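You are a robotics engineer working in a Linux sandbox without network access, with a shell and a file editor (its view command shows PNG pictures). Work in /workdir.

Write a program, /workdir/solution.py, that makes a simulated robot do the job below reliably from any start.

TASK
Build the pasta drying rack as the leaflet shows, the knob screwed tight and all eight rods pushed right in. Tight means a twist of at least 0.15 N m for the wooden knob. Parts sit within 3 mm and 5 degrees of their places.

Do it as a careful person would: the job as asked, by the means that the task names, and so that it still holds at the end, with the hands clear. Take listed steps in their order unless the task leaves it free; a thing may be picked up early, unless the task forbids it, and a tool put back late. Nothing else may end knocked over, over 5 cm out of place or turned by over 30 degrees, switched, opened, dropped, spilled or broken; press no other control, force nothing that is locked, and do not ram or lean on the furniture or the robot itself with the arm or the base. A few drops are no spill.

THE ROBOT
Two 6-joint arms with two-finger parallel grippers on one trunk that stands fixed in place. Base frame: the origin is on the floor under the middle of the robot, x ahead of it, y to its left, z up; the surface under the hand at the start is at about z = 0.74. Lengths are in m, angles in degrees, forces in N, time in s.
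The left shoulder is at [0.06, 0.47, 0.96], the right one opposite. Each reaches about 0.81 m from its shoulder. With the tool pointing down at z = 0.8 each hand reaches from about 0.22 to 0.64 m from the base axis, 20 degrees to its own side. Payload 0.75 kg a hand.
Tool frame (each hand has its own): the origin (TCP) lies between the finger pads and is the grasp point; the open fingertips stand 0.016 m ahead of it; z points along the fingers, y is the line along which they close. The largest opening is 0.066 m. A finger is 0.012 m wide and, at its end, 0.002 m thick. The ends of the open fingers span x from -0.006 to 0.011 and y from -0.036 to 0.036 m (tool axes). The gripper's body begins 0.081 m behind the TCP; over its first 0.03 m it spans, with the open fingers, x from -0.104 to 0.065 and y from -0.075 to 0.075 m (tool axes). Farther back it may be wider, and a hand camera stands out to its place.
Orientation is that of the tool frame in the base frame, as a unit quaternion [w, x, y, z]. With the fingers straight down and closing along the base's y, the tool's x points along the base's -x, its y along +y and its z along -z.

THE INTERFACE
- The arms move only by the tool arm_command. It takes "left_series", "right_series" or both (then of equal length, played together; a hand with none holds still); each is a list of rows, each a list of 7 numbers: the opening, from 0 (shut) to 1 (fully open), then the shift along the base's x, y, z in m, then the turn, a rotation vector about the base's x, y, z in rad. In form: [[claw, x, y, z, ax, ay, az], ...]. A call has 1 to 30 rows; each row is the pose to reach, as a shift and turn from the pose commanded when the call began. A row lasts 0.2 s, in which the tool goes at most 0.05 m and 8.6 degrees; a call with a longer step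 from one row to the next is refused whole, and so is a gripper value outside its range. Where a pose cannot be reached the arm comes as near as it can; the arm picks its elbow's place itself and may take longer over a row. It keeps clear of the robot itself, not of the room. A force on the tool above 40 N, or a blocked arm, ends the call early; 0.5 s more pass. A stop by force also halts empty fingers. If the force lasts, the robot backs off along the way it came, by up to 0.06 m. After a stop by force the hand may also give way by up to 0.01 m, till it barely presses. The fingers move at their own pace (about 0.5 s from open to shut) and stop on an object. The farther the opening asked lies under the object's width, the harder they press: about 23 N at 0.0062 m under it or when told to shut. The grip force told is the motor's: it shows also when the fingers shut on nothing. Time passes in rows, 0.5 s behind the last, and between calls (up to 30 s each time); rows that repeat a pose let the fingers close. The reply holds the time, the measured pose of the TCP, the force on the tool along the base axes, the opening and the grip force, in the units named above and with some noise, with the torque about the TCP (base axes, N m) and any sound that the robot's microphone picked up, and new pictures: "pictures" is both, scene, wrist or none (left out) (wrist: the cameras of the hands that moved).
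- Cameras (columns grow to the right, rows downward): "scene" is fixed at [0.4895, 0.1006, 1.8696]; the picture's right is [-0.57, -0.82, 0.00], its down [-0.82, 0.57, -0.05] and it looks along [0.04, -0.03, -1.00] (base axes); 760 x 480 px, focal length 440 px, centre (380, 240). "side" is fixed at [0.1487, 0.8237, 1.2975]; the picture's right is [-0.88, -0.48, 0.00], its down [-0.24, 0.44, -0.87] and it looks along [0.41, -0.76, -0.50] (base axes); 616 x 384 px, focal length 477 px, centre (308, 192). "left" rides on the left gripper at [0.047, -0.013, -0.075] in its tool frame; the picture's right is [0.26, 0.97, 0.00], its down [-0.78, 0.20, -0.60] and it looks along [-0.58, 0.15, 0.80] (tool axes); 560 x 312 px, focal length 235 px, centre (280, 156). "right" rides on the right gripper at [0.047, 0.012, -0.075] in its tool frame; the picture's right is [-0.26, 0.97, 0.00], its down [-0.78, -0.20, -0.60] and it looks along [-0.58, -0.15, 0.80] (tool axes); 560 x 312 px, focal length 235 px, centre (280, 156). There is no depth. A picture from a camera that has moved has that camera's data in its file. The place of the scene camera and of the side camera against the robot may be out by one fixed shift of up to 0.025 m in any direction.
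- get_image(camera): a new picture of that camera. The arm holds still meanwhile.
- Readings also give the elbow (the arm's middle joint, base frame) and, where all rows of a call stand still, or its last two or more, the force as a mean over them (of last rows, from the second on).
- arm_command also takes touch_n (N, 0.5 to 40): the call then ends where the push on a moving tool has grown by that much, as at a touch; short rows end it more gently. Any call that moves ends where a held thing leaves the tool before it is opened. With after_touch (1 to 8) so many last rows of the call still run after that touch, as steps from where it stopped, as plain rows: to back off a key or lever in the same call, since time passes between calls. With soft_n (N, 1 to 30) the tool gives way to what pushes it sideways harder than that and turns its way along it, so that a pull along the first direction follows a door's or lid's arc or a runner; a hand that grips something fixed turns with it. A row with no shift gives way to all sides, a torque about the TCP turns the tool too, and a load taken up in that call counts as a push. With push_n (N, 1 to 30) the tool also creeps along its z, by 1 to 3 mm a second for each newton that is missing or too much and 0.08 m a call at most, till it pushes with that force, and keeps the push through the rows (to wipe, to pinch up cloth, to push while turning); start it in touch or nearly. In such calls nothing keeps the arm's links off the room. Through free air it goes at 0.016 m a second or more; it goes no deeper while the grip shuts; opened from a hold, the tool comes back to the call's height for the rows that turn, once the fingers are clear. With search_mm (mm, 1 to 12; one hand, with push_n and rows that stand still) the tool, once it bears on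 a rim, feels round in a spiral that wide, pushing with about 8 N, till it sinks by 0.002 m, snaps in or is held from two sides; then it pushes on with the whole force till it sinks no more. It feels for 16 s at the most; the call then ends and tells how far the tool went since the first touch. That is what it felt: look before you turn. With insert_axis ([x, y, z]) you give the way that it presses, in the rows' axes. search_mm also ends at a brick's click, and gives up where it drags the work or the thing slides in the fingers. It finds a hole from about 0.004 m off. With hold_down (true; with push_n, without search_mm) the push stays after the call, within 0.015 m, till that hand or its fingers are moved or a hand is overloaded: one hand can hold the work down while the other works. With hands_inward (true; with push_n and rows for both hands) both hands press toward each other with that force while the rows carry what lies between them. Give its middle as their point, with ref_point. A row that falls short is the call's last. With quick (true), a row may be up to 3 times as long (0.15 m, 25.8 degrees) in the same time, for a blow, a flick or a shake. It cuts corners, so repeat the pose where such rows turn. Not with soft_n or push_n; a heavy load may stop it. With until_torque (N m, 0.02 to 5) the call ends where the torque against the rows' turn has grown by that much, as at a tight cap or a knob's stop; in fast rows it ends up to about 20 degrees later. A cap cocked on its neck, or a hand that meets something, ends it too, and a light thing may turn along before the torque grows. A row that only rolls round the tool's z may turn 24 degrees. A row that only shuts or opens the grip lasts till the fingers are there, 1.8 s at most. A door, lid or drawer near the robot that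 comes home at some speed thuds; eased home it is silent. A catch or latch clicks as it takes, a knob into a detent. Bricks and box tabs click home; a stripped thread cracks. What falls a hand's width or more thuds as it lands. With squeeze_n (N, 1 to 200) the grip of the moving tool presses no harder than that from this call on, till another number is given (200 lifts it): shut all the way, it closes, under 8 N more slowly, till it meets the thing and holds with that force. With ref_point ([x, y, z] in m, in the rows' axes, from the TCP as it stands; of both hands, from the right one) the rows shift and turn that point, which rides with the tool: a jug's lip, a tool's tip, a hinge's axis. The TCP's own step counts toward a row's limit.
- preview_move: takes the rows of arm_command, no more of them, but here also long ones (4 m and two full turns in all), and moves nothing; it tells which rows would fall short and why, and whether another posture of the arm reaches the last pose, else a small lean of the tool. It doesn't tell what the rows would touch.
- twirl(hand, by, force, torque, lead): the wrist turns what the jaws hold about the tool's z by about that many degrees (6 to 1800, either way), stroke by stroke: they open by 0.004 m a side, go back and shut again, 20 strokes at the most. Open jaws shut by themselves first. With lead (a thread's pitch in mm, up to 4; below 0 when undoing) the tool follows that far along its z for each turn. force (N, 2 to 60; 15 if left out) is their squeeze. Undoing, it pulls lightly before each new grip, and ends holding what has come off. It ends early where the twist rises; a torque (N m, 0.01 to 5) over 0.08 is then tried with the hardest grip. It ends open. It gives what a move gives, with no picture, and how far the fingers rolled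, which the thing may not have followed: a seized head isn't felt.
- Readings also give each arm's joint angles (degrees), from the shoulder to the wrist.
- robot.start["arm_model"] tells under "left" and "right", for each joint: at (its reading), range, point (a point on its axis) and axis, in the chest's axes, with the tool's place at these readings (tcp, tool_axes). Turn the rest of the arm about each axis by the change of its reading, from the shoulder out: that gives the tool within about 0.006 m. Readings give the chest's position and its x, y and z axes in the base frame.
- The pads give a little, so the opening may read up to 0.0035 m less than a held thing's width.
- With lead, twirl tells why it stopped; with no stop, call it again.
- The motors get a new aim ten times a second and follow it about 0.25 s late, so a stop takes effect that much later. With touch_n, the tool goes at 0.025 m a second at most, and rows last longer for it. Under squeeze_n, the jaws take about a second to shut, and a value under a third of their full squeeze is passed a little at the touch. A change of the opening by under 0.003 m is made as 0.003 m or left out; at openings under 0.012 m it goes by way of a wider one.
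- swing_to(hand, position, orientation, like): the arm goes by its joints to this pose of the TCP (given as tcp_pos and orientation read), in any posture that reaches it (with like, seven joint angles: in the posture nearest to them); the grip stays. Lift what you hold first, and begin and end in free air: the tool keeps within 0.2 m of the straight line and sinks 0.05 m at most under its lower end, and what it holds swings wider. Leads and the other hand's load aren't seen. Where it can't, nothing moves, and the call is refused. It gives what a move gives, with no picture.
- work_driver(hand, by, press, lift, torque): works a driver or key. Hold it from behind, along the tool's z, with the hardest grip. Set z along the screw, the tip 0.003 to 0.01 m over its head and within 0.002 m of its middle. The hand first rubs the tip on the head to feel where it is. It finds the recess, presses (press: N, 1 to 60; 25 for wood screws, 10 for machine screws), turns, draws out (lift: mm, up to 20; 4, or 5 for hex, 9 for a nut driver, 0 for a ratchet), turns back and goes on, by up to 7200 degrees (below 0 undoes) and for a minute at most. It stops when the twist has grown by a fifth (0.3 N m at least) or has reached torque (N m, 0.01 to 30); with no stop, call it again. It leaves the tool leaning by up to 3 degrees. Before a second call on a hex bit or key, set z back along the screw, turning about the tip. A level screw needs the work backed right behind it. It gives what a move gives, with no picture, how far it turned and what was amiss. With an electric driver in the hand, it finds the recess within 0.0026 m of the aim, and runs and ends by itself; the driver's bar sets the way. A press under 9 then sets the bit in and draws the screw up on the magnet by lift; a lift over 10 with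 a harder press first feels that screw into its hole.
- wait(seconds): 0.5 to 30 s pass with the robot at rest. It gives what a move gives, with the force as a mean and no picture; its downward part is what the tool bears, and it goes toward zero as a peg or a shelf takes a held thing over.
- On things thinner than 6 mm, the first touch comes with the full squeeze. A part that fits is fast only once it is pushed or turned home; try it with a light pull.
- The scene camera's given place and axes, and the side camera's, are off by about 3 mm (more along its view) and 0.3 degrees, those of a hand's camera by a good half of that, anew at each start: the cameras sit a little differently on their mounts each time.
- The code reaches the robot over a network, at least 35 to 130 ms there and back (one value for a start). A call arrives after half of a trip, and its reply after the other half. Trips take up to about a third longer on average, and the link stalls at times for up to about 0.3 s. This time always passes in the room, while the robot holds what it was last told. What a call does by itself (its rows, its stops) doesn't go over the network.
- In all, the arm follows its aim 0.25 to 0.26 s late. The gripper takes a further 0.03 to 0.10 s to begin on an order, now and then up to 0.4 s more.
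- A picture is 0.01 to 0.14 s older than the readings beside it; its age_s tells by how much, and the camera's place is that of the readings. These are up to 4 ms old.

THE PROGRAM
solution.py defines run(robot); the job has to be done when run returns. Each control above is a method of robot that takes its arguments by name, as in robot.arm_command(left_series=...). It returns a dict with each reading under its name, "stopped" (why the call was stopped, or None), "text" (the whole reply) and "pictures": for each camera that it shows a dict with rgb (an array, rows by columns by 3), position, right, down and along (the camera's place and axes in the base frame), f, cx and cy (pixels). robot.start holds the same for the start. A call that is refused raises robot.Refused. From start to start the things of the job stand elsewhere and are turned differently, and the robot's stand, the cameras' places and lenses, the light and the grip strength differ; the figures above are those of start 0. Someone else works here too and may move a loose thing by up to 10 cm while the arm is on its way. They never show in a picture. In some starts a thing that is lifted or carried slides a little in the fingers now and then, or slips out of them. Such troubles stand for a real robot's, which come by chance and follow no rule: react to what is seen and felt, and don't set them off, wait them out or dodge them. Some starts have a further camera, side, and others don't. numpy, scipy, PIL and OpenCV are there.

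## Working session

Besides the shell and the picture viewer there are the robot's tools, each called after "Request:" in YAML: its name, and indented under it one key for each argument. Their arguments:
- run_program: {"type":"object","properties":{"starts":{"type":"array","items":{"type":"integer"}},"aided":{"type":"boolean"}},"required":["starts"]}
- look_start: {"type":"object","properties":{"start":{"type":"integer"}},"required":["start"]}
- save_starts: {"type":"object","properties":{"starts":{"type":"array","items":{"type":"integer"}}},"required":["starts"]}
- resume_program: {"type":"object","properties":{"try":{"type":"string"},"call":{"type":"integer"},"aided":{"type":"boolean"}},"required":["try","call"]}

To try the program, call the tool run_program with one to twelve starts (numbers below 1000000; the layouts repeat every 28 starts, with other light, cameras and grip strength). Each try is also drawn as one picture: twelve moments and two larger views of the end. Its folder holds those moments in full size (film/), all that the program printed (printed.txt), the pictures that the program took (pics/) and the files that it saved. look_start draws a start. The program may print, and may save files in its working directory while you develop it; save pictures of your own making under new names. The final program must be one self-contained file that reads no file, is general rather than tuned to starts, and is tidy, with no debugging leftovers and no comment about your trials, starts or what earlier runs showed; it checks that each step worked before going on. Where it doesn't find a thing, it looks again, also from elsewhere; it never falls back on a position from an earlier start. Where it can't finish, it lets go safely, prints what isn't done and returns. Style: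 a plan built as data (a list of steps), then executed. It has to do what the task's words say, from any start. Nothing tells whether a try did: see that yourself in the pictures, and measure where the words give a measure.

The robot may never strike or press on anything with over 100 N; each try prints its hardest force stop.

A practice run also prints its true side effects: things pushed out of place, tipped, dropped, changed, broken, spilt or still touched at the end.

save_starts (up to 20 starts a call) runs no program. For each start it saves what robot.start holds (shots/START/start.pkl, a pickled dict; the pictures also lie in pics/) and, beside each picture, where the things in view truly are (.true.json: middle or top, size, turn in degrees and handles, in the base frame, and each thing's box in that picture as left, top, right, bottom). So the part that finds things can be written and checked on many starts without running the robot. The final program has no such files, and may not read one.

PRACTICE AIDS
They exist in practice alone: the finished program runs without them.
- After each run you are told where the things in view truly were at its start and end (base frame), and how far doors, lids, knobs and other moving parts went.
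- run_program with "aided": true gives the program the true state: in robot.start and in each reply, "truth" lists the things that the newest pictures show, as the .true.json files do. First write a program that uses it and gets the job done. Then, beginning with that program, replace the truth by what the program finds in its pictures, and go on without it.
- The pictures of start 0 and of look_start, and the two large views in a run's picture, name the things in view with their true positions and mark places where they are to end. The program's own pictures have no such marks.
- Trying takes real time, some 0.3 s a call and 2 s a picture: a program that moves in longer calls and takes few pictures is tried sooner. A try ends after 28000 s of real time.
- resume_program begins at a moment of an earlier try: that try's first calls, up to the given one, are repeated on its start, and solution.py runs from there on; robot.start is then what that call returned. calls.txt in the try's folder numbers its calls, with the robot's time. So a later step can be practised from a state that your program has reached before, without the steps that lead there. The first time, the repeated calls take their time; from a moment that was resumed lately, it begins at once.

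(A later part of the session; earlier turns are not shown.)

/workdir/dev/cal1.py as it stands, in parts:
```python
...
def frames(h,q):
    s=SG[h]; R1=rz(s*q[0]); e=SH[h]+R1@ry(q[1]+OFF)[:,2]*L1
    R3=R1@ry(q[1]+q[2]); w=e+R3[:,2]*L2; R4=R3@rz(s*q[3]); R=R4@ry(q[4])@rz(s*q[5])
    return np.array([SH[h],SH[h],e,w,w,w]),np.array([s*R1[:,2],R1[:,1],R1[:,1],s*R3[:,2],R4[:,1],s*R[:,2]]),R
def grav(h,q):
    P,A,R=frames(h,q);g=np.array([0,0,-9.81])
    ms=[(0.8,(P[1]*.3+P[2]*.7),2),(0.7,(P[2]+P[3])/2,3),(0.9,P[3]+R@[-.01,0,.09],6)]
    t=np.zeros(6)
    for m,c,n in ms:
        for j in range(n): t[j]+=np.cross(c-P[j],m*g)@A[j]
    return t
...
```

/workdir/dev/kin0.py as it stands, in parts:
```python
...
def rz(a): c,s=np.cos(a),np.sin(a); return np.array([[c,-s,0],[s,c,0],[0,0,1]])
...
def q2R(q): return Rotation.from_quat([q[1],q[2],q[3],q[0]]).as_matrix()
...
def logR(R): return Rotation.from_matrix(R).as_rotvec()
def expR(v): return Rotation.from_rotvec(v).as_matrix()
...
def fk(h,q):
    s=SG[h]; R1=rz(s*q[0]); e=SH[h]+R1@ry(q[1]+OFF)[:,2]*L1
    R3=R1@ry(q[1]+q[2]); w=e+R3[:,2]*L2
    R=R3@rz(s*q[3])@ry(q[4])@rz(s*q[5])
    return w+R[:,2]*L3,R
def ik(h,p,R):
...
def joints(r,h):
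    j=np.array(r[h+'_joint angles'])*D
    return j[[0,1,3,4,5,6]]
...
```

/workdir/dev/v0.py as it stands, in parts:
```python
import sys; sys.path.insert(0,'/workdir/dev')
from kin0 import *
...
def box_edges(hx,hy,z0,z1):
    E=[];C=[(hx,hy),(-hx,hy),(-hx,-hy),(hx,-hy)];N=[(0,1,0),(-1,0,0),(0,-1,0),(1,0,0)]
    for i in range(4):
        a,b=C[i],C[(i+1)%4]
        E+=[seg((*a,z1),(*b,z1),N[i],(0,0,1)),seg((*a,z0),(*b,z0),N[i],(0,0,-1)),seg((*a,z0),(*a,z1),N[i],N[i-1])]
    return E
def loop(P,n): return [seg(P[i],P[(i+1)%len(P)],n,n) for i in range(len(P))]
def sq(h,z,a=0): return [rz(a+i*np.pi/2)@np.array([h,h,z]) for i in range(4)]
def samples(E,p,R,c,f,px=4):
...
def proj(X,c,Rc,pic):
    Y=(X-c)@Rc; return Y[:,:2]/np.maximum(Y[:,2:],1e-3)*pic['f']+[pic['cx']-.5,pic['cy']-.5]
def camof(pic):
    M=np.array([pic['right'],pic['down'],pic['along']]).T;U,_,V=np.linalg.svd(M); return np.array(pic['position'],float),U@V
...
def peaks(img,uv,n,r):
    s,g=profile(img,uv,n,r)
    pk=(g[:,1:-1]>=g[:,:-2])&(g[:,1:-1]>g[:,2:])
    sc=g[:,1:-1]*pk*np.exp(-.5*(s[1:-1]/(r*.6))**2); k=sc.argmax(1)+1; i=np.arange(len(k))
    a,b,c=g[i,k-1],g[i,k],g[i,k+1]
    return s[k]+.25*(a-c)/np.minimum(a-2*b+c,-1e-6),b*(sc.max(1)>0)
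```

```bash
cd /workdir
cat > dev/cal2.py <<'E'
from v0 import *
np.set_printoptions(precision=2,suppress=True,linewidth=200)
exec(open('dev/cal1.py').read().split("def frames")[1].join(["def frames",""]).split("def basis")[0])
FOOT=box_edges(.075,.075,-.012,.012)+loop(sq(.0095,.012),(0,0,1))
def basis(h,r,mode):
    P,A,R=frames(h,r['q']); J=np.array([np.r_[np.cross(A[j],r['c0']-P[j]),A[j]] for j in range(6)]).T
    t=grav(h,r['q'])
    cols=[J*D]; sg=[2]*6
    Z=np.zeros((3,3))
    cols+=[np.block([[R*1e-3,Z],[Z,R*D]])]; sg+=[2]*3+[.2]*3
    cols+=[np.array([[1e-3,0,0,0,0,0],[0,1e-3,0,0,0,0],np.r_[np.cross([0,0,D],r['c0']-r['Fp']),0,0,D]]).T]; sg+=[.3]*3
    if mode==1: cols+=[(J*t*D)[:,1:]]; sg+=[.2,.3,1,1,1]
    if mode==2: cols+=[np.eye(6)[:,:3]*1e-3]; sg+=[5]*3
    return np.hstack(cols),np.array(sg)
def predict(h,r,x,mode):
    q=r['q']+x[:6]*D
    if mode==1: q[1:]+=grav(h,r['q'])[1:]*x[15:]*D
    p0,R0=fk(h,r['q']);p,R=fk(h,q);dR=R@R0.T
    c=p+dR@(r['c0']-p0)+R@x[6:9]*1e-3; Rc=expR(R@x[9:12]*D)@dR@r['R0']
    if mode==2: c=c+x[15:]*1e-3
    Z=rz(x[14]*D); return r['Fp']+Z@(c-r['Fp'])+np.r_[x[12:14],0]*1e-3,Z@Rc
def fit(r,c,Rc,rads,nw):
    img,wm,mask,pic,Fp,FR=r['img'],r['wm'],r['mask'],r['pic'],r['Fp'],r['FR'];c0,R0=c,Rc
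    for it,rad in enumerate(rads):
        X,Tn,I=samples(FOOT if it>=nw else loop(sq(.075,.012),(0,0,1)),Fp,FR,c,235)
        uv=proj(X,c,Rc,pic);t=proj(X+Tn*1e-4,c,Rc,pic)-uv;t/=np.linalg.norm(t,axis=1)[:,None];n=np.stack([t[:,1],-t[:,0]],1)
        d,g=peaks(img if it>=nw else wm,uv,n,rad)
        ok=g>4
        for w in (uv,uv+n*d[:,None]):
            ok&=(w[:,0]>2)&(w[:,0]<557)&(w[:,1]>2)&(w[:,1]<309)
            ok&=mask[np.clip(w[:,1],0,311).astype(int),np.clip(w[:,0],0,559).astype(int)]==0
        J=np.stack([((proj(X,c+e[:3]*1e-6,expR(e[3:]*1e-6)@Rc,pic)-uv)*n).sum(1)/1e-6 for e in np.eye(6)],1)[ok];d=d[ok]
        x=np.zeros(6);P=np.diag([1/.01**2]*3+[1/.04**2]*3);x0=np.r_[c-c0,logR(Rc@R0.T)]
        for k in range(8):
            w=1/(1+((d-J@x)/(rad/5))**2)**2/(rad/4)**2
            H=J.T@(J*w[:,None])+P; x=np.linalg.solve(H,J.T@(w*d)-P@x0)
        c=c+x[:3];Rc=expR(x[3:])@Rc
    sc=(np.abs(d-J@x)<.25).sum()
    if sc>r.get('sc',0): r.update(c=c,Rc=Rc,H=H,sc=sc,mad=np.median(np.abs(d-J@x)))
out={}
for s in (0,23,26):
    log=pickle.load(open(f'runs/006_start{s}/log.pkl','rb'))
    T={t['name']:t for t in log[0][2]['truth']}
    Fp=np.array(T['marble foot']['centre']);FR=rz(T['marble foot']['yaw']*D)
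    for h in ('right','left'):
        L=[(log[i-1][2],l[2]['pictures'][h]) for i,l in enumerate(log) if l[0]=='get_image' and h in l[2]['pictures']]
        st=np.array([p['rgb'] for _,p in L]).astype(float)
        sat=np.percentile(st[...,0]-st[...,2],80,axis=0); br=np.percentile(st[...,0],50,axis=0)
        mask=cv2.dilate(((sat<22)&(br<120)).astype(np.uint8),np.ones((9,9)))
        res=[];rng=np.random.default_rng(0)
        for r,pic in L:
            img=cv2.GaussianBlur(pic['rgb'].astype(np.float32),(0,0),.7)
            c,Rc=camof(pic)
            wm=cv2.GaussianBlur((((img[...,2]>.75*img[...,0])&(img[...,0]>110))*200).astype(np.float32),(0,0),1)
            res.append(dict(q=joints(r,h),c0=c,R0=Rc,Fp=Fp,FR=FR,img=img,wm=np.dstack([wm]*3),mask=mask,pic=pic,F=r[h+'_ft_force']))
            for k in range(5): fit(res[-1],c,expR(rng.normal(0,.04,3)*(k>0))@Rc,[40,30,20,12,8,5,4,3,2,2,2],5)
        for mode in (0,0,0,1,2):
            Bs=[basis(h,r,mode)[0] for r in res]; sg=basis(h,res[0],mode)[1]
            W=[np.linalg.inv(np.linalg.inv(r['H'])*.3+np.diag([.0002**2]*3+[(.05*D)**2]*3)) for r in res]
            w=np.array([1/(1+(r['mad']/.08)**4) for r in res]);x=np.zeros(len(sg))
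            for it in range(20):
                Y=[]
                for r in res: c,Rc=predict(h,r,x,mode); Y.append(np.r_[r['c']-c,logR(r['Rc']@Rc.T)])
                chi=np.array([y@M@y for M,y in zip(W,Y)])
                if it: w=1/(1+chi/60)**2
                H=np.diag(1/sg**2)+sum(a*B.T@M@B for a,B,M in zip(w,Bs,W)); x=x+np.linalg.solve(H,sum(a*B.T@M@y for a,B,M,y in zip(w,Bs,W,Y))-x/sg**2)
            if mode==0:
                for r in res: fit(r,*predict(h,r,x,mode),[8,5,4,3,2,2,2],1)
            out[s,h,mode]=x
            line=(s,h,mode,'chi',np.sort(chi)[[3,7,11,15,19,21]].round(0),x[:6],x[6:9],x[9:12],x[15:],'res',np.median(np.abs(Y),0)*np.r_[[1e3]*3,[1/D]*3])
            if mode==1: print(*prev)
            if mode>0: print(*line)
            prev=line
pickle.dump(out,open('dev/cal2.pkl','wb'))
E
time python3 dev/cal2.py
```

```text
0 right 0 chi [   8.   12.   25.  126. 1717. 3271.] [ 0.92  0.4  -0.35 -3.11  0.32 -1.24] [ 2.8   0.39 -0.73] [-0.01 -0.18 -0.02] [] res [1.   1.16 0.92 0.23 0.21 0.1 ]
0 right 1 chi [   7.   13.   25.  139. 1658. 3262.] [ 0.92  0.85 -0.5  -3.1   0.34 -1.2 ] [ 2.92  0.46 -0.87] [ 0.   -0.2  -0.02] [-0.04  0.01 -0.06  0.11 -0.97] res [0.96 1.1  0.88 0.21 0.22 0.08]
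0 right 2 chi [   8.   11.   16.  103. 1682. 3340.] [ 0.95 -0.09 -0.03 -3.11  0.47 -1.19] [ 2.88  0.8  -2.35] [ 0.03 -0.17 -0.02] [ 1.59  1.44 -4.52] res [0.81 1.06 0.76 0.22 0.2  0.08]
0 left 0 chi [  6.  10.  16.  23.  71. 920.] [-2.05 -0.54  0.55  5.05 -0.3  -0.54] [-1.27  1.17  0.51] [-0.1   0.04  0.  ] [] res [1.23 0.83 0.59 0.18 0.29 0.06]
0 left 1 chi [  7.   9.  13.  23.  67. 922.] [-2.05 -0.82  0.57  5.04 -0.31 -0.55] [-1.24  1.2   0.51] [-0.08  0.03  0.  ] [0.03 0.02 0.08 0.05 0.14] res [1.19 0.82 0.49 0.16 0.29 0.06]
0 left 2 chi [  5.   9.  12.  19.  66. 929.] [-2.01 -0.41  0.29  5.03 -0.25 -0.5 ] [-1.32  1.08  0.8 ] [-0.09  0.04  0.  ] [-2.08  2.23 -0.14] res [0.88 0.9  0.46 0.23 0.25 0.05]
23 right 0 chi [   4.    6.    8.   14. 1399. 2041.] [ 1.23 -0.03 -0.08 -1.76 -1.71  0.04] [ 1.51 -1.02 -0.77] [-0.14 -0.04  0.02] [] res [0.5  1.02 0.41 0.16 0.14 0.06]
23 right 1 chi [   4.    4.    7.   14. 1404. 2230.] [ 1.21 -0.55  0.18 -1.7  -1.74 -0.07] [ 1.39 -1.07  0.  ] [-0.12 -0.02  0.02] [ 0.03 -0.    0.48 -0.03 -0.02] res [0.53 1.09 0.32 0.18 0.11 0.05]
23 right 2 chi [   2.    4.    5.   14. 1433. 1993.] [ 0.7   0.19 -0.39 -1.72 -1.7  -0.03] [ 1.34 -0.99 -0.78] [-0.1  -0.01  0.01] [-6.03  1.32  0.27] res [0.6  0.62 0.42 0.14 0.13 0.05]
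23 left 0 chi [ 2.  3.  5. 10. 22. 35.] [ 0.04 -0.13 -0.09  0.42  0.07  2.36] [-0.06 -1.54 -4.87] [-0.19 -0.11 -0.  ] [] res [0.26 0.36 0.26 0.08 0.14 0.02]
23 left 1 chi [ 3.  4.  4.  9. 17. 24.] [ 0.03 -0.42 -0.26  0.42  0.04  2.33] [-0.11 -1.47 -4.62] [-0.17 -0.09 -0.01] [0.02 0.09 0.27 0.08 0.39] res [0.3  0.38 0.27 0.06 0.1  0.03]
23 left 2 chi [ 2.  3.  5.  9. 16. 28.] [ 0.19  0.02 -0.21  0.42  0.02  2.37] [-0.1  -1.55 -4.32] [-0.19 -0.11 -0.01] [0.01 2.55 1.3 ] res [0.38 0.22 0.28 0.07 0.16 0.03]
26 right 0 chi [  22.   52.   98.  577. 2559. 4681.] [ 0.29  0.23 -0.01 -1.67  0.24  4.38] [ 0.78 -1.39  1.44] [-0.17 -0.36  0.06] [] res [2.21 3.81 2.65 0.76 0.27 0.18]
26 right 1 chi [   6.   51.  115.  584. 2483. 4710.] [ 0.36  0.69  0.9  -1.85  0.26  4.7 ] [ 0.88 -1.54  1.52] [-0.29 -0.44  0.06] [-0.04 -0.31 -0.82  0.29 -1.47] res [2.5  3.91 2.56 0.79 0.22 0.12]
26 right 2 chi [   8.   47.   95.  606. 2525. 4494.] [ 0.72 -0.21  0.43 -1.77  0.35  4.58] [ 0.91 -1.41  0.58] [-0.19 -0.36  0.06] [ 5.53  0.61 -2.22] res [2.07 3.75 2.42 0.63 0.34 0.15]
26 left 0 chi [  11.   13.   24.  170.  233. 1044.] [-0.54 -0.16  0.3   0.15  0.63 -2.15] [ 2.63  0.5  -2.69] [-0.03 -0.12  0.01] [] res [1.3  1.04 0.95 0.27 0.34 0.05]
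26 left 1 chi [   8.   13.   24.  157.  191. 1054.] [-0.5   0.12  0.04  0.07  0.61 -2.09] [ 2.87  0.42 -3.21] [-0.07 -0.16  0.01] [-0.02  0.05 -0.49 -0.1  -0.58] res [1.13 0.91 1.13 0.3  0.27 0.06]
26 left 2 chi [   9.   11.   23.  155.  263. 1027.] [-0.77 -0.17  0.43  0.17  0.59 -2.23] [ 2.52  0.46 -2.68] [-0.07 -0.09  0.01] [-0.55 -2.55  0.78] res [1.57 0.86 0.89 0.28 0.38 0.07]
real	0m29.276s
user	0m28.392s
sys	0m0.785s
```

```bash
cd /workdir && cat >> dev/cal2.py <<'E'
E
python3 - <<'E'
src=open('/workdir/dev/cal2.py').read()
src=src.replace("for mode in (0,0,0,1,2):","for mode in (0,0,0):").replace("            prev=line\n","""        if (s,h) in ((0,'right'),(26,'right'),(26,'left')):
            print(s,h)
            for r,y,B,M in zip(res,Y,Bs,W):
                J=B[:,:6]; dq=np.linalg.solve(J.T@M@J+np.diag([4,4,4,.1,.1,.1]),J.T@M@y); e=y-J@dq
                print(np.round(r['q']/D),r['sc'],'%.2f'%r['mad'],dq.round(1),'%.0f'%(e@M@e),grav(h,r['q'])[3:])
""")
import sys; sys.path.insert(0,'/workdir/dev'); exec(src)
E
```

```text
0 right
[  58.   40.   71.  -16.   26. -172.] 119 0.05 [ 0.   0.1  0.1 -0.4 -0.   0.4] 0 [0.1  0.45 0.01]
[ 47.  40.  64. -12.  49. -87.] 99 0.13 [ 0.7  3.1 -5.  -0.1  3.   0.3] 35 [ 0.03  0.35 -0.04]
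[ 50.  51.  30.  -8.  85. -79.] 123 0.09 [ 0.1  2.5 -3.9  0.1  1.5  0. ] 520 [ 0.02  0.21 -0.02]
[ 42.  48.  50.   9.  74. -50.] 100 0.11 [ 0.5 -0.6  1.4 -0.4 -1.5  0.7] 3 [-0.18  0.16  0.  ]
[ 52.  47.  46.   4.  84. -44.] 93 0.17 [-0.  -0.3  0.6 -0.  -0.5 -0.1] 1 [-0.12  0.11  0.  ]
[ 46.  50.  35.  11.  85. -36.] 113 0.12 [-0.1 -0.5  1.1  0.2 -0.8 -0.2] 9 [-0.2   0.21  0.  ]
[ 52.  36.  74.   6.  63. -31.] 80 0.12 [ 0.3  0.  -0.1 -0.5  0.2  0.6] 0 [-0.11  0.15  0.  ]
[ 50.  50.  48.   4.  78. -25.] 91 0.17 [ 0.   0.1 -0.2 -0.1  0.   0. ] 0 [-0.09  0.14  0.  ]
[ 46.  43.  54.  11.  73. -22.] 116 0.09 [-0.1  0.   0.1  0.2 -0.3 -0.2] 0 [-0.17  0.21  0.01]
[ 39.  37.  95.  93.  37. -18.] 129 0.12 [-0.3  0.2 -0.2 -0.3  0.6  0.1] 0 [-0.31 -0.31  0.07]
[55. 30. 74. -9. 53.  9.] 89 0.15 [ 0.1 -0.1  0.2 -0.1 -0.1  0.2] 0 [ 0.1   0.37 -0.01]
[58. 27. 88. -1. 49. 10.] 114 0.12 [ 0.   0.  -0.  -0.1  0.2  0.1] 0 [0.02 0.31 0.  ]
[45. 48. 49. 29. 66. 30.] 107 0.12 [-0.  -0.6  1.3  0.3 -1.1 -0.7] 8 [-0.3   0.26  0.05]
[69. 38. 76. -9. 54. 39.] 94 0.11 [ 0.   0.2 -0.3 -0.3  0.2  0.3] 0 [0.14 0.23 0.  ]
[ 66.  45.  52. -21.  70.  54.] 104 0.13 [ 0.2 -0.1  0.4 -0.4 -0.2  0.4] 0 [ 0.33  0.2  -0.  ]
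[31. 46. 73. 73. 55. 79.] 101 0.14 [ 0.5  1.7 -3.4 -1.9  0.5  3.4] 6 [-0.51 -0.19 -0.01]
[58. 37. 74. -1. 40. 80.] 98 0.22 [ 0.3  2.8 -5.9 -1.1  5.   1.3] 36 [0.09 0.4  0.04]
[ 34.  53.  42.  44.  57. 124.] 80 0.09 [ 0.4 -0.1  0.2  0.1 -0.2  0.2] 2 [-0.43  0.22 -0.01]
[ 64.  31.  88. -36.  30. 130.] 95 0.15 [ 0.  -0.2  1.5 -2.7 -1.6  3.1] 1 [0.27 0.25 0.05]
[ 69.  44.  59. -36.  46. 143.] 106 0.07 [ 0.   0.2 -0.2  0.   0.1 -0.1] 0 [0.4  0.26 0.06]
[ 51.  53.  37.  -0.  67. 145.] 93 0.05 [ 0.1  0.1 -0.3 -0.2  0.   0.1] 1 [0.05 0.25 0.02]
[ 69.  58.  38. -35.  64. 154.] 126 0.06 [ 0.1  0.   0.1 -0.2 -0.1  0.1] 0 [0.46 0.16 0.06]
26 right
[  61.   24.   98.  -32.   16. -155.] 111 0.05 [-0.   0.  -0.   0.1  0.1 -0.2] 0 [0.1  0.38 0.01]
[  45.   31.   70.   10.   66. -137.] 80 0.13 [-0.4 -0.5  1.2  0.7 -1.  -0.4] 9 [-0.19  0.11 -0.02]
[ 47.  25.  93. -14.  36. -84.] 114 0.14 [-0.   0.1 -0.1  0.1 -0.  -0.1] 0 [ 0.02  0.33 -0.04]
[ 51.  26.  75.  -8.  66. -77.] 110 0.10 [-0.4 -0.3  0.7  0.6 -0.8 -0.3] 2 [ 0.02  0.21 -0.02]
[ 50.  36.  60.  -2.  82. -67.] 114 0.11 [-0.5 -0.3  0.9  0.7 -0.9 -0.4] 4 [-0.06  0.06 -0.  ]
[ 42.  28.  84.  10.  60. -54.] 113 0.12 [-0.   0.3 -0.1  0.2 -0.1 -0. ] 0 [-0.17  0.15 -0.  ]
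[ 53.  26.  81.   5.  69. -46.] 92 0.09 [ 0.7  2.2 -2.4 -0.8  0.3  1.1] 14 [-0.12  0.11  0.  ]
[ 57.  63.  23.  -3. 101. -30.] 125 0.06 [ 0.2  0.7 -1.4 -0.3  0.8  0.1] 52 [-0.   -0.03  0.  ]
[ 52.  32.  83.   4.  63. -26.] 103 0.07 [ 0.5  2.7 -3.7 -0.5  1.3  0.8] 10 [-0.08  0.11  0.  ]
[ 54.  42.  62.   2.  72. -22.] 136 0.10 [-0.   1.3 -2.6  0.   2.  -0. ] 13 [-0.05  0.13  0.  ]
[ 61.  12. 110.  -2.  41.  13.] 86 0.15 [ 1.2  1.2 -0.8 -2.3 -0.2  2.8] 2 [0.03 0.31 0.  ]
[45. 28. 84. 34. 54. 20.] 108 0.10 [-0.9  2.  -3.3  0.3  3.1  0.3] 19 [-0.29  0.19  0.05]
[58. 39. 58. 11. 74. 33.] 83 0.15 [-2.   2.5 -4.5  2.7  3.6 -2.2] 90 [-0.1   0.19  0.02]
[54. 40. 69. 10. 60. 57.] 79 0.18 [-0.6  1.6 -3.4  0.7  3.1 -0.1] 26 [-0.03  0.2   0.02]
[57. 34. 62.  9. 73. 66.] 87 0.11 [-1.2  0.  -0.2  1.5  0.1 -1.6] 1 [-0.04  0.18  0.02]
[61. 20. 99. -3. 30. 83.] 96 0.14 [ 0.1 -0.2  0.5 -0.2 -0.5 -0.2] 0 [0.09 0.4  0.04]
[59. 30. 69.  9. 61. 84.] 78 0.13 [-1.8  1.6 -3.1  2.9  2.7 -2.5] 43 [-0.02  0.27  0.03]
[60. 58. 25.  0. 88. 91.] 113 0.11 [ 0.1  0.5 -1.1 -0.3  0.6  0.1] 37 [0.09 0.13 0.01]
[ 40.  43.  51.  25.  72. 140.] 132 0.07 [ 0.2  0.1 -0.2 -0.1  0.1  0.3] 0 [-0.28  0.1  -0.02]
[ 37.  25. 117. -76. -41. 146.] 99 0.13 [ 0.   2.7 -3.4 -1.6 -0.2  1.9] 2 [-0.27  0.46  0.07]
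[ 69.  17. 112. -51.  24. 149.] 95 0.06 [ 0.  -0.   0.6 -2.  -0.5  1.7] 0 [0.26 0.1  0.05]
[ 50.  50.  48.  11.  68. 156.] 110 0.07 [ 0.1 -0.1 -0.1 -0.3  0.   0.3] 0 [-0.11  0.12 -0.01]
26 left
[  48.   54.   28.   -8.   90. -169.] 110 0.09 [ 0.1  0.  -0.1 -0.1  0.   0.1] 0 [0.09 0.02 0.01]
[  82.   24.  111.  -77.   46. -138.] 104 0.10 [ 0.6  0.5  0.1 -0.7  1.   0.7] 0 [ 0.42 -0.35  0.07]
[  45.   42.   54.   -3.   80. -112.] 148 0.07 [ 0.1  0.4 -0.7 -0.1  0.5  0.1] 2 [-0.04  0.01 -0.  ]
[  54.   36.   77.  -13.   56. -106.] 91 0.13 [ 0.3  0.1 -0.1 -0.7  0.2  0.5] 0 [ 0.06  0.13 -0.01]
[ 47.  29.  80.  -4.  57. -97.] 113 0.06 [ 0.3  0.  -0.1 -0.5  0.1  0.5] 0 [-0.04  0.18 -0.02]
[ 59.   7. 122. -47.  30. -90.] 125 0.07 [ 0.1  0.   0.1 -0.7  0.1  0.7] 0 [ 0.18  0.12 -0.01]
[ 37.  29.  71.   5.  79. -82.] 122 0.08 [ 0.1  0.1 -0.4 -0.1  0.2  0.2] 0 [-0.15  0.03 -0.  ]
[ 34.  22.  94.  26.  56. -66.] 123 0.09 [ 0.2 -0.2  0.1 -0.3 -0.2  0.4] 0 [-0.31  0.11  0.01]
[ 20.  15. 127.  82.  53. -44.] 104 0.10 [ 0.1 -0.4  0.1 -0.2 -0.3  0.5] 0 [-0.37 -0.42  0.07]
[ 55.  30.  76.  -1.  76. -22.] 122 0.10 [ 0.3 -0.5  1.2 -0.4 -1.2  0.5] 4 [-0.02  0.06  0.  ]
[ 52.  28.  91.  14.  48. -22.] 109 0.10 [ 0.3 -0.7  2.  -0.3 -2.5  0.1] 2 [-0.14  0.24  0.01]
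[ 58.  13. 103.  -1.  57.   5.] 67 0.25 [-2.3  0.4 -0.4  2.3  0.  -3.8] 2 [ 0.02  0.19 -0.  ]
[59. 19. 93. -1. 65. 16.] 80 0.19 [-1.7 -0.7  2.6  1.1 -3.5 -2.5] 9 [0.04 0.14 0.  ]
[54. 31. 77.  0. 73. 27.] 109 0.13 [ 0.3 -0.   0.1 -0.4 -0.1  0.4] 0 [ 0.03  0.06 -0.  ]
[ 70.   8. 116. -16.  36.  40.] 97 0.13 [ 0.8  0.2  0.3 -1.9  0.   2.2] 0 [0.14 0.31 0.  ]
[ 19.  32. 101.  81.  67.  52.] 131 0.08 [ 0.  -0.1 -0.2 -0.1 -0.   0.4] 0 [-0.5  -0.44 -0.  ]
[66. 32. 80. -7. 64. 52.] 109 0.13 [ 0.6  0.1  0.4 -1.1 -0.3  1.1] 0 [ 0.15  0.1  -0.  ]
[ 63.   6. 124.  76. -20. 104.] 122 0.14 [-1.  -0.2 -0.2  1.1  1.4 -1.3] 1 [0.2  0.3  0.02]
[ 52.  34.  74.   4.  59. 127.] 95 0.07 [ 0.2  0.2 -0.3 -0.5  0.3  0.4] 0 [0.02 0.12 0.01]
[ 60.  44.  48.  -7.  80. 129.] 106 0.08 [-1.2  0.5 -1.6  1.9  1.2 -1.5] 17 [0.16 0.04 0.01]
[ 76.  35.  87. -54.  56. 172.] 108 0.10 [ 0.5  0.6 -0.3 -0.8  0.7  0.5] 0 [ 0.49 -0.18  0.06]
[ 45.  33.  85.  10.  37. 174.] 114 0.06 [ 0.2 -0.  -0.  -0.5 -0.   0.5] 0 [-0.08  0.25 -0.01]
```

```bash
cd /workdir
cat > dev/fr.py <<'E'
from v0 import *
np.set_printoptions(precision=2,suppress=True,linewidth=200)
exec(open('dev/cal1.py').read().split("def frames")[1].join(["def frames",""]).split("def basis")[0])
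for s in (0,23,26):
    log=pickle.load(open(f'runs/006_start{s}/log.pkl','rb'))
    for h in ('right','left'):
        E=[];T=[];G=[];S=[];prev=joints(log[0][2],h);PE=[]
        for i,(n,k,r) in enumerate(log):
            if n=='swing_to' and k['hand']==h:
                if i+1<len(log) and log[i+1][0]=='wait':
                    r=log[i+1][2]; q=joints(r,h)
                    qc=min(ik(h,np.array(k['position']),q2R(k['orientation'])),key=lambda a:np.abs(a-q).sum())
                    P,A,R=frames(h,q);p=np.array(r[h+'_tcp_pos'])
                    J=np.array([np.r_[np.cross(A[j],p-P[j]),A[j]] for j in range(6)]).T
                    E.append((q-qc)/D);T.append(J.T@np.r_[r[h+'_mean force'],r[h+'_moment']]);G.append(grav(h,q));S.append((q-prev)/D);PE.append(fk(h,q)[0]-p)
                prev=joints(r,h)
        E,T,G,S=map(np.array,(E,T,G,S))
        print(s,h,'fk err',np.mean(PE,0)*1e3,np.std(PE,0)*1e3)
        for j in range(6):
            A=np.c_[E[:,j],G[:,j]] if j in (1,2) else E[:,j:j+1]; x=np.linalg.lstsq(A,T[:,j],rcond=None)[0]
            ok=np.abs(S[:,j])>3;sg=np.sign(S[ok,j])
            B=np.c_[sg,G[ok,j],sg*np.abs(G[ok,j])] if j in (1,2) else np.c_[sg,sg*0+1]; y=np.linalg.lstsq(B,E[ok,j],rcond=None)[0]
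            if j<3 or s==0: print('  j',j,'tau=',x,'%.2f'%np.std(T[:,j]-A@x),' e=',y,'%.2f'%np.std(E[ok,j]-B@y),'G %.1f..%.1f'%(G[:,j].min(),G[:,j].max()),'fric %.2f'%np.median(T[ok,j]*sg))
E
python3 dev/fr.py
```

```text
0 right fk err [-0.01  0.01  0.02] [0.34 0.29 0.39]
  j 0 tau= [1.2] 0.97  e= [-0.16 -0.02] 0.06 G 0.0..0.0 fric -0.24
  j 1 tau= [-0.22  0.16] 1.15  e= [ 0.46  0.2  -0.2 ] 0.19 G 7.7..9.9 fric 0.40
  j 2 tau= [ 4.28 -0.24] 2.65  e= [-1.15  0.09  0.22] 0.37 G 3.3..4.0 fric -3.63
  j 3 tau= [0.1] 0.18  e= [-0.29  0.06] 0.21 G -0.5..0.5 fric 0.04
  j 4 tau= [-2.13] 2.55  e= [-0.15  0.06] 0.29 G -0.3..0.5 fric 2.53
  j 5 tau= [0.05] 0.05  e= [-0.01 -0.25] 0.23 G -0.0..0.1 fric -0.01
0 left fk err [ 0.02 -0.04 -0.  ] [0.27 0.28 0.32]
  j 0 tau= [1.32] 0.92  e= [-0.12 -0.02] 0.07 G 0.0..0.0 fric -0.25
  j 1 tau= [-0.25  0.08] 1.04  e= [-0.47  0.19 -0.09] 0.11 G 4.0..9.0 fric -0.25
  j 2 tau= [ 6.86 -0.47] 1.51  e= [-0.39  0.08 -0.  ] 0.17 G 2.7..3.8 fric -3.32
  j 3 tau= [0.18] 0.38  e= [-0.34  0.02] 0.23 G -0.5..0.5 fric 0.05
  j 4 tau= [-4.12] 2.02  e= [-0.17  0.06] 0.18 G -0.4..0.6 fric 2.11
  j 5 tau= [0.03] 0.05  e= [-0.53  0.32] 0.18 G -0.0..0.1 fric -0.03
23 right fk err [ 0.01 -0.01  0.01] [0.29 0.23 0.37]
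  j 0 tau= [0.19] 0.56  e= [-0.13  0.03] 0.09 G 0.0..0.0 fric -0.11
  j 1 tau= [0.14 0.05] 1.39  e= [-0.52  0.19 -0.09] 0.11 G 6.1..9.5 fric -0.25
  j 2 tau= [ 6.4  -0.33] 1.66  e= [-0.11  0.06 -0.07] 0.23 G 3.0..3.9 fric -3.56
23 left fk err [-0.03 -0.03  0.11] [0.19 0.22 0.31]
  j 0 tau= [0.52] 0.66  e= [-0.14  0.  ] 0.04 G 0.0..0.0 fric -0.03
  j 1 tau= [0.12 0.12] 0.92  e= [-0.58  0.18 -0.07] 0.13 G 5.7..9.8 fric 0.69
  j 2 tau= [ 4.54 -0.29] 1.79  e= [ 0.08  0.1  -0.14] 0.28 G 3.0..3.8 fric -3.02
26 right fk err [-0.02 -0.03  0.01] [0.34 0.2  0.34]
  j 0 tau= [1.09] 0.47  e= [-0.19  0.01] 0.08 G 0.0..0.0 fric -0.28
  j 1 tau= [0.06 0.11] 1.06  e= [-0.39  0.18 -0.1 ] 0.15 G 6.0..9.9 fric 0.26
  j 2 tau= [ 4.36 -0.31] 1.77  e= [ 0.12  0.09 -0.14] 0.31 G 2.8..3.9 fric -3.10
26 left fk err [-0.07 -0.12  0.01] [0.19 0.23 0.29]
  j 0 tau= [0.11] 0.71  e= [-0.11  0.02] 0.06 G 0.0..0.0 fric -0.16
  j 1 tau= [-0.07  0.14] 0.88  e= [-0.61  0.19 -0.07] 0.09 G 5.2..9.6 fric -0.12
  j 2 tau= [ 7.1  -0.57] 1.39  e= [-0.12  0.09 -0.07] 0.16 G 2.6..3.7 fric -3.16
```

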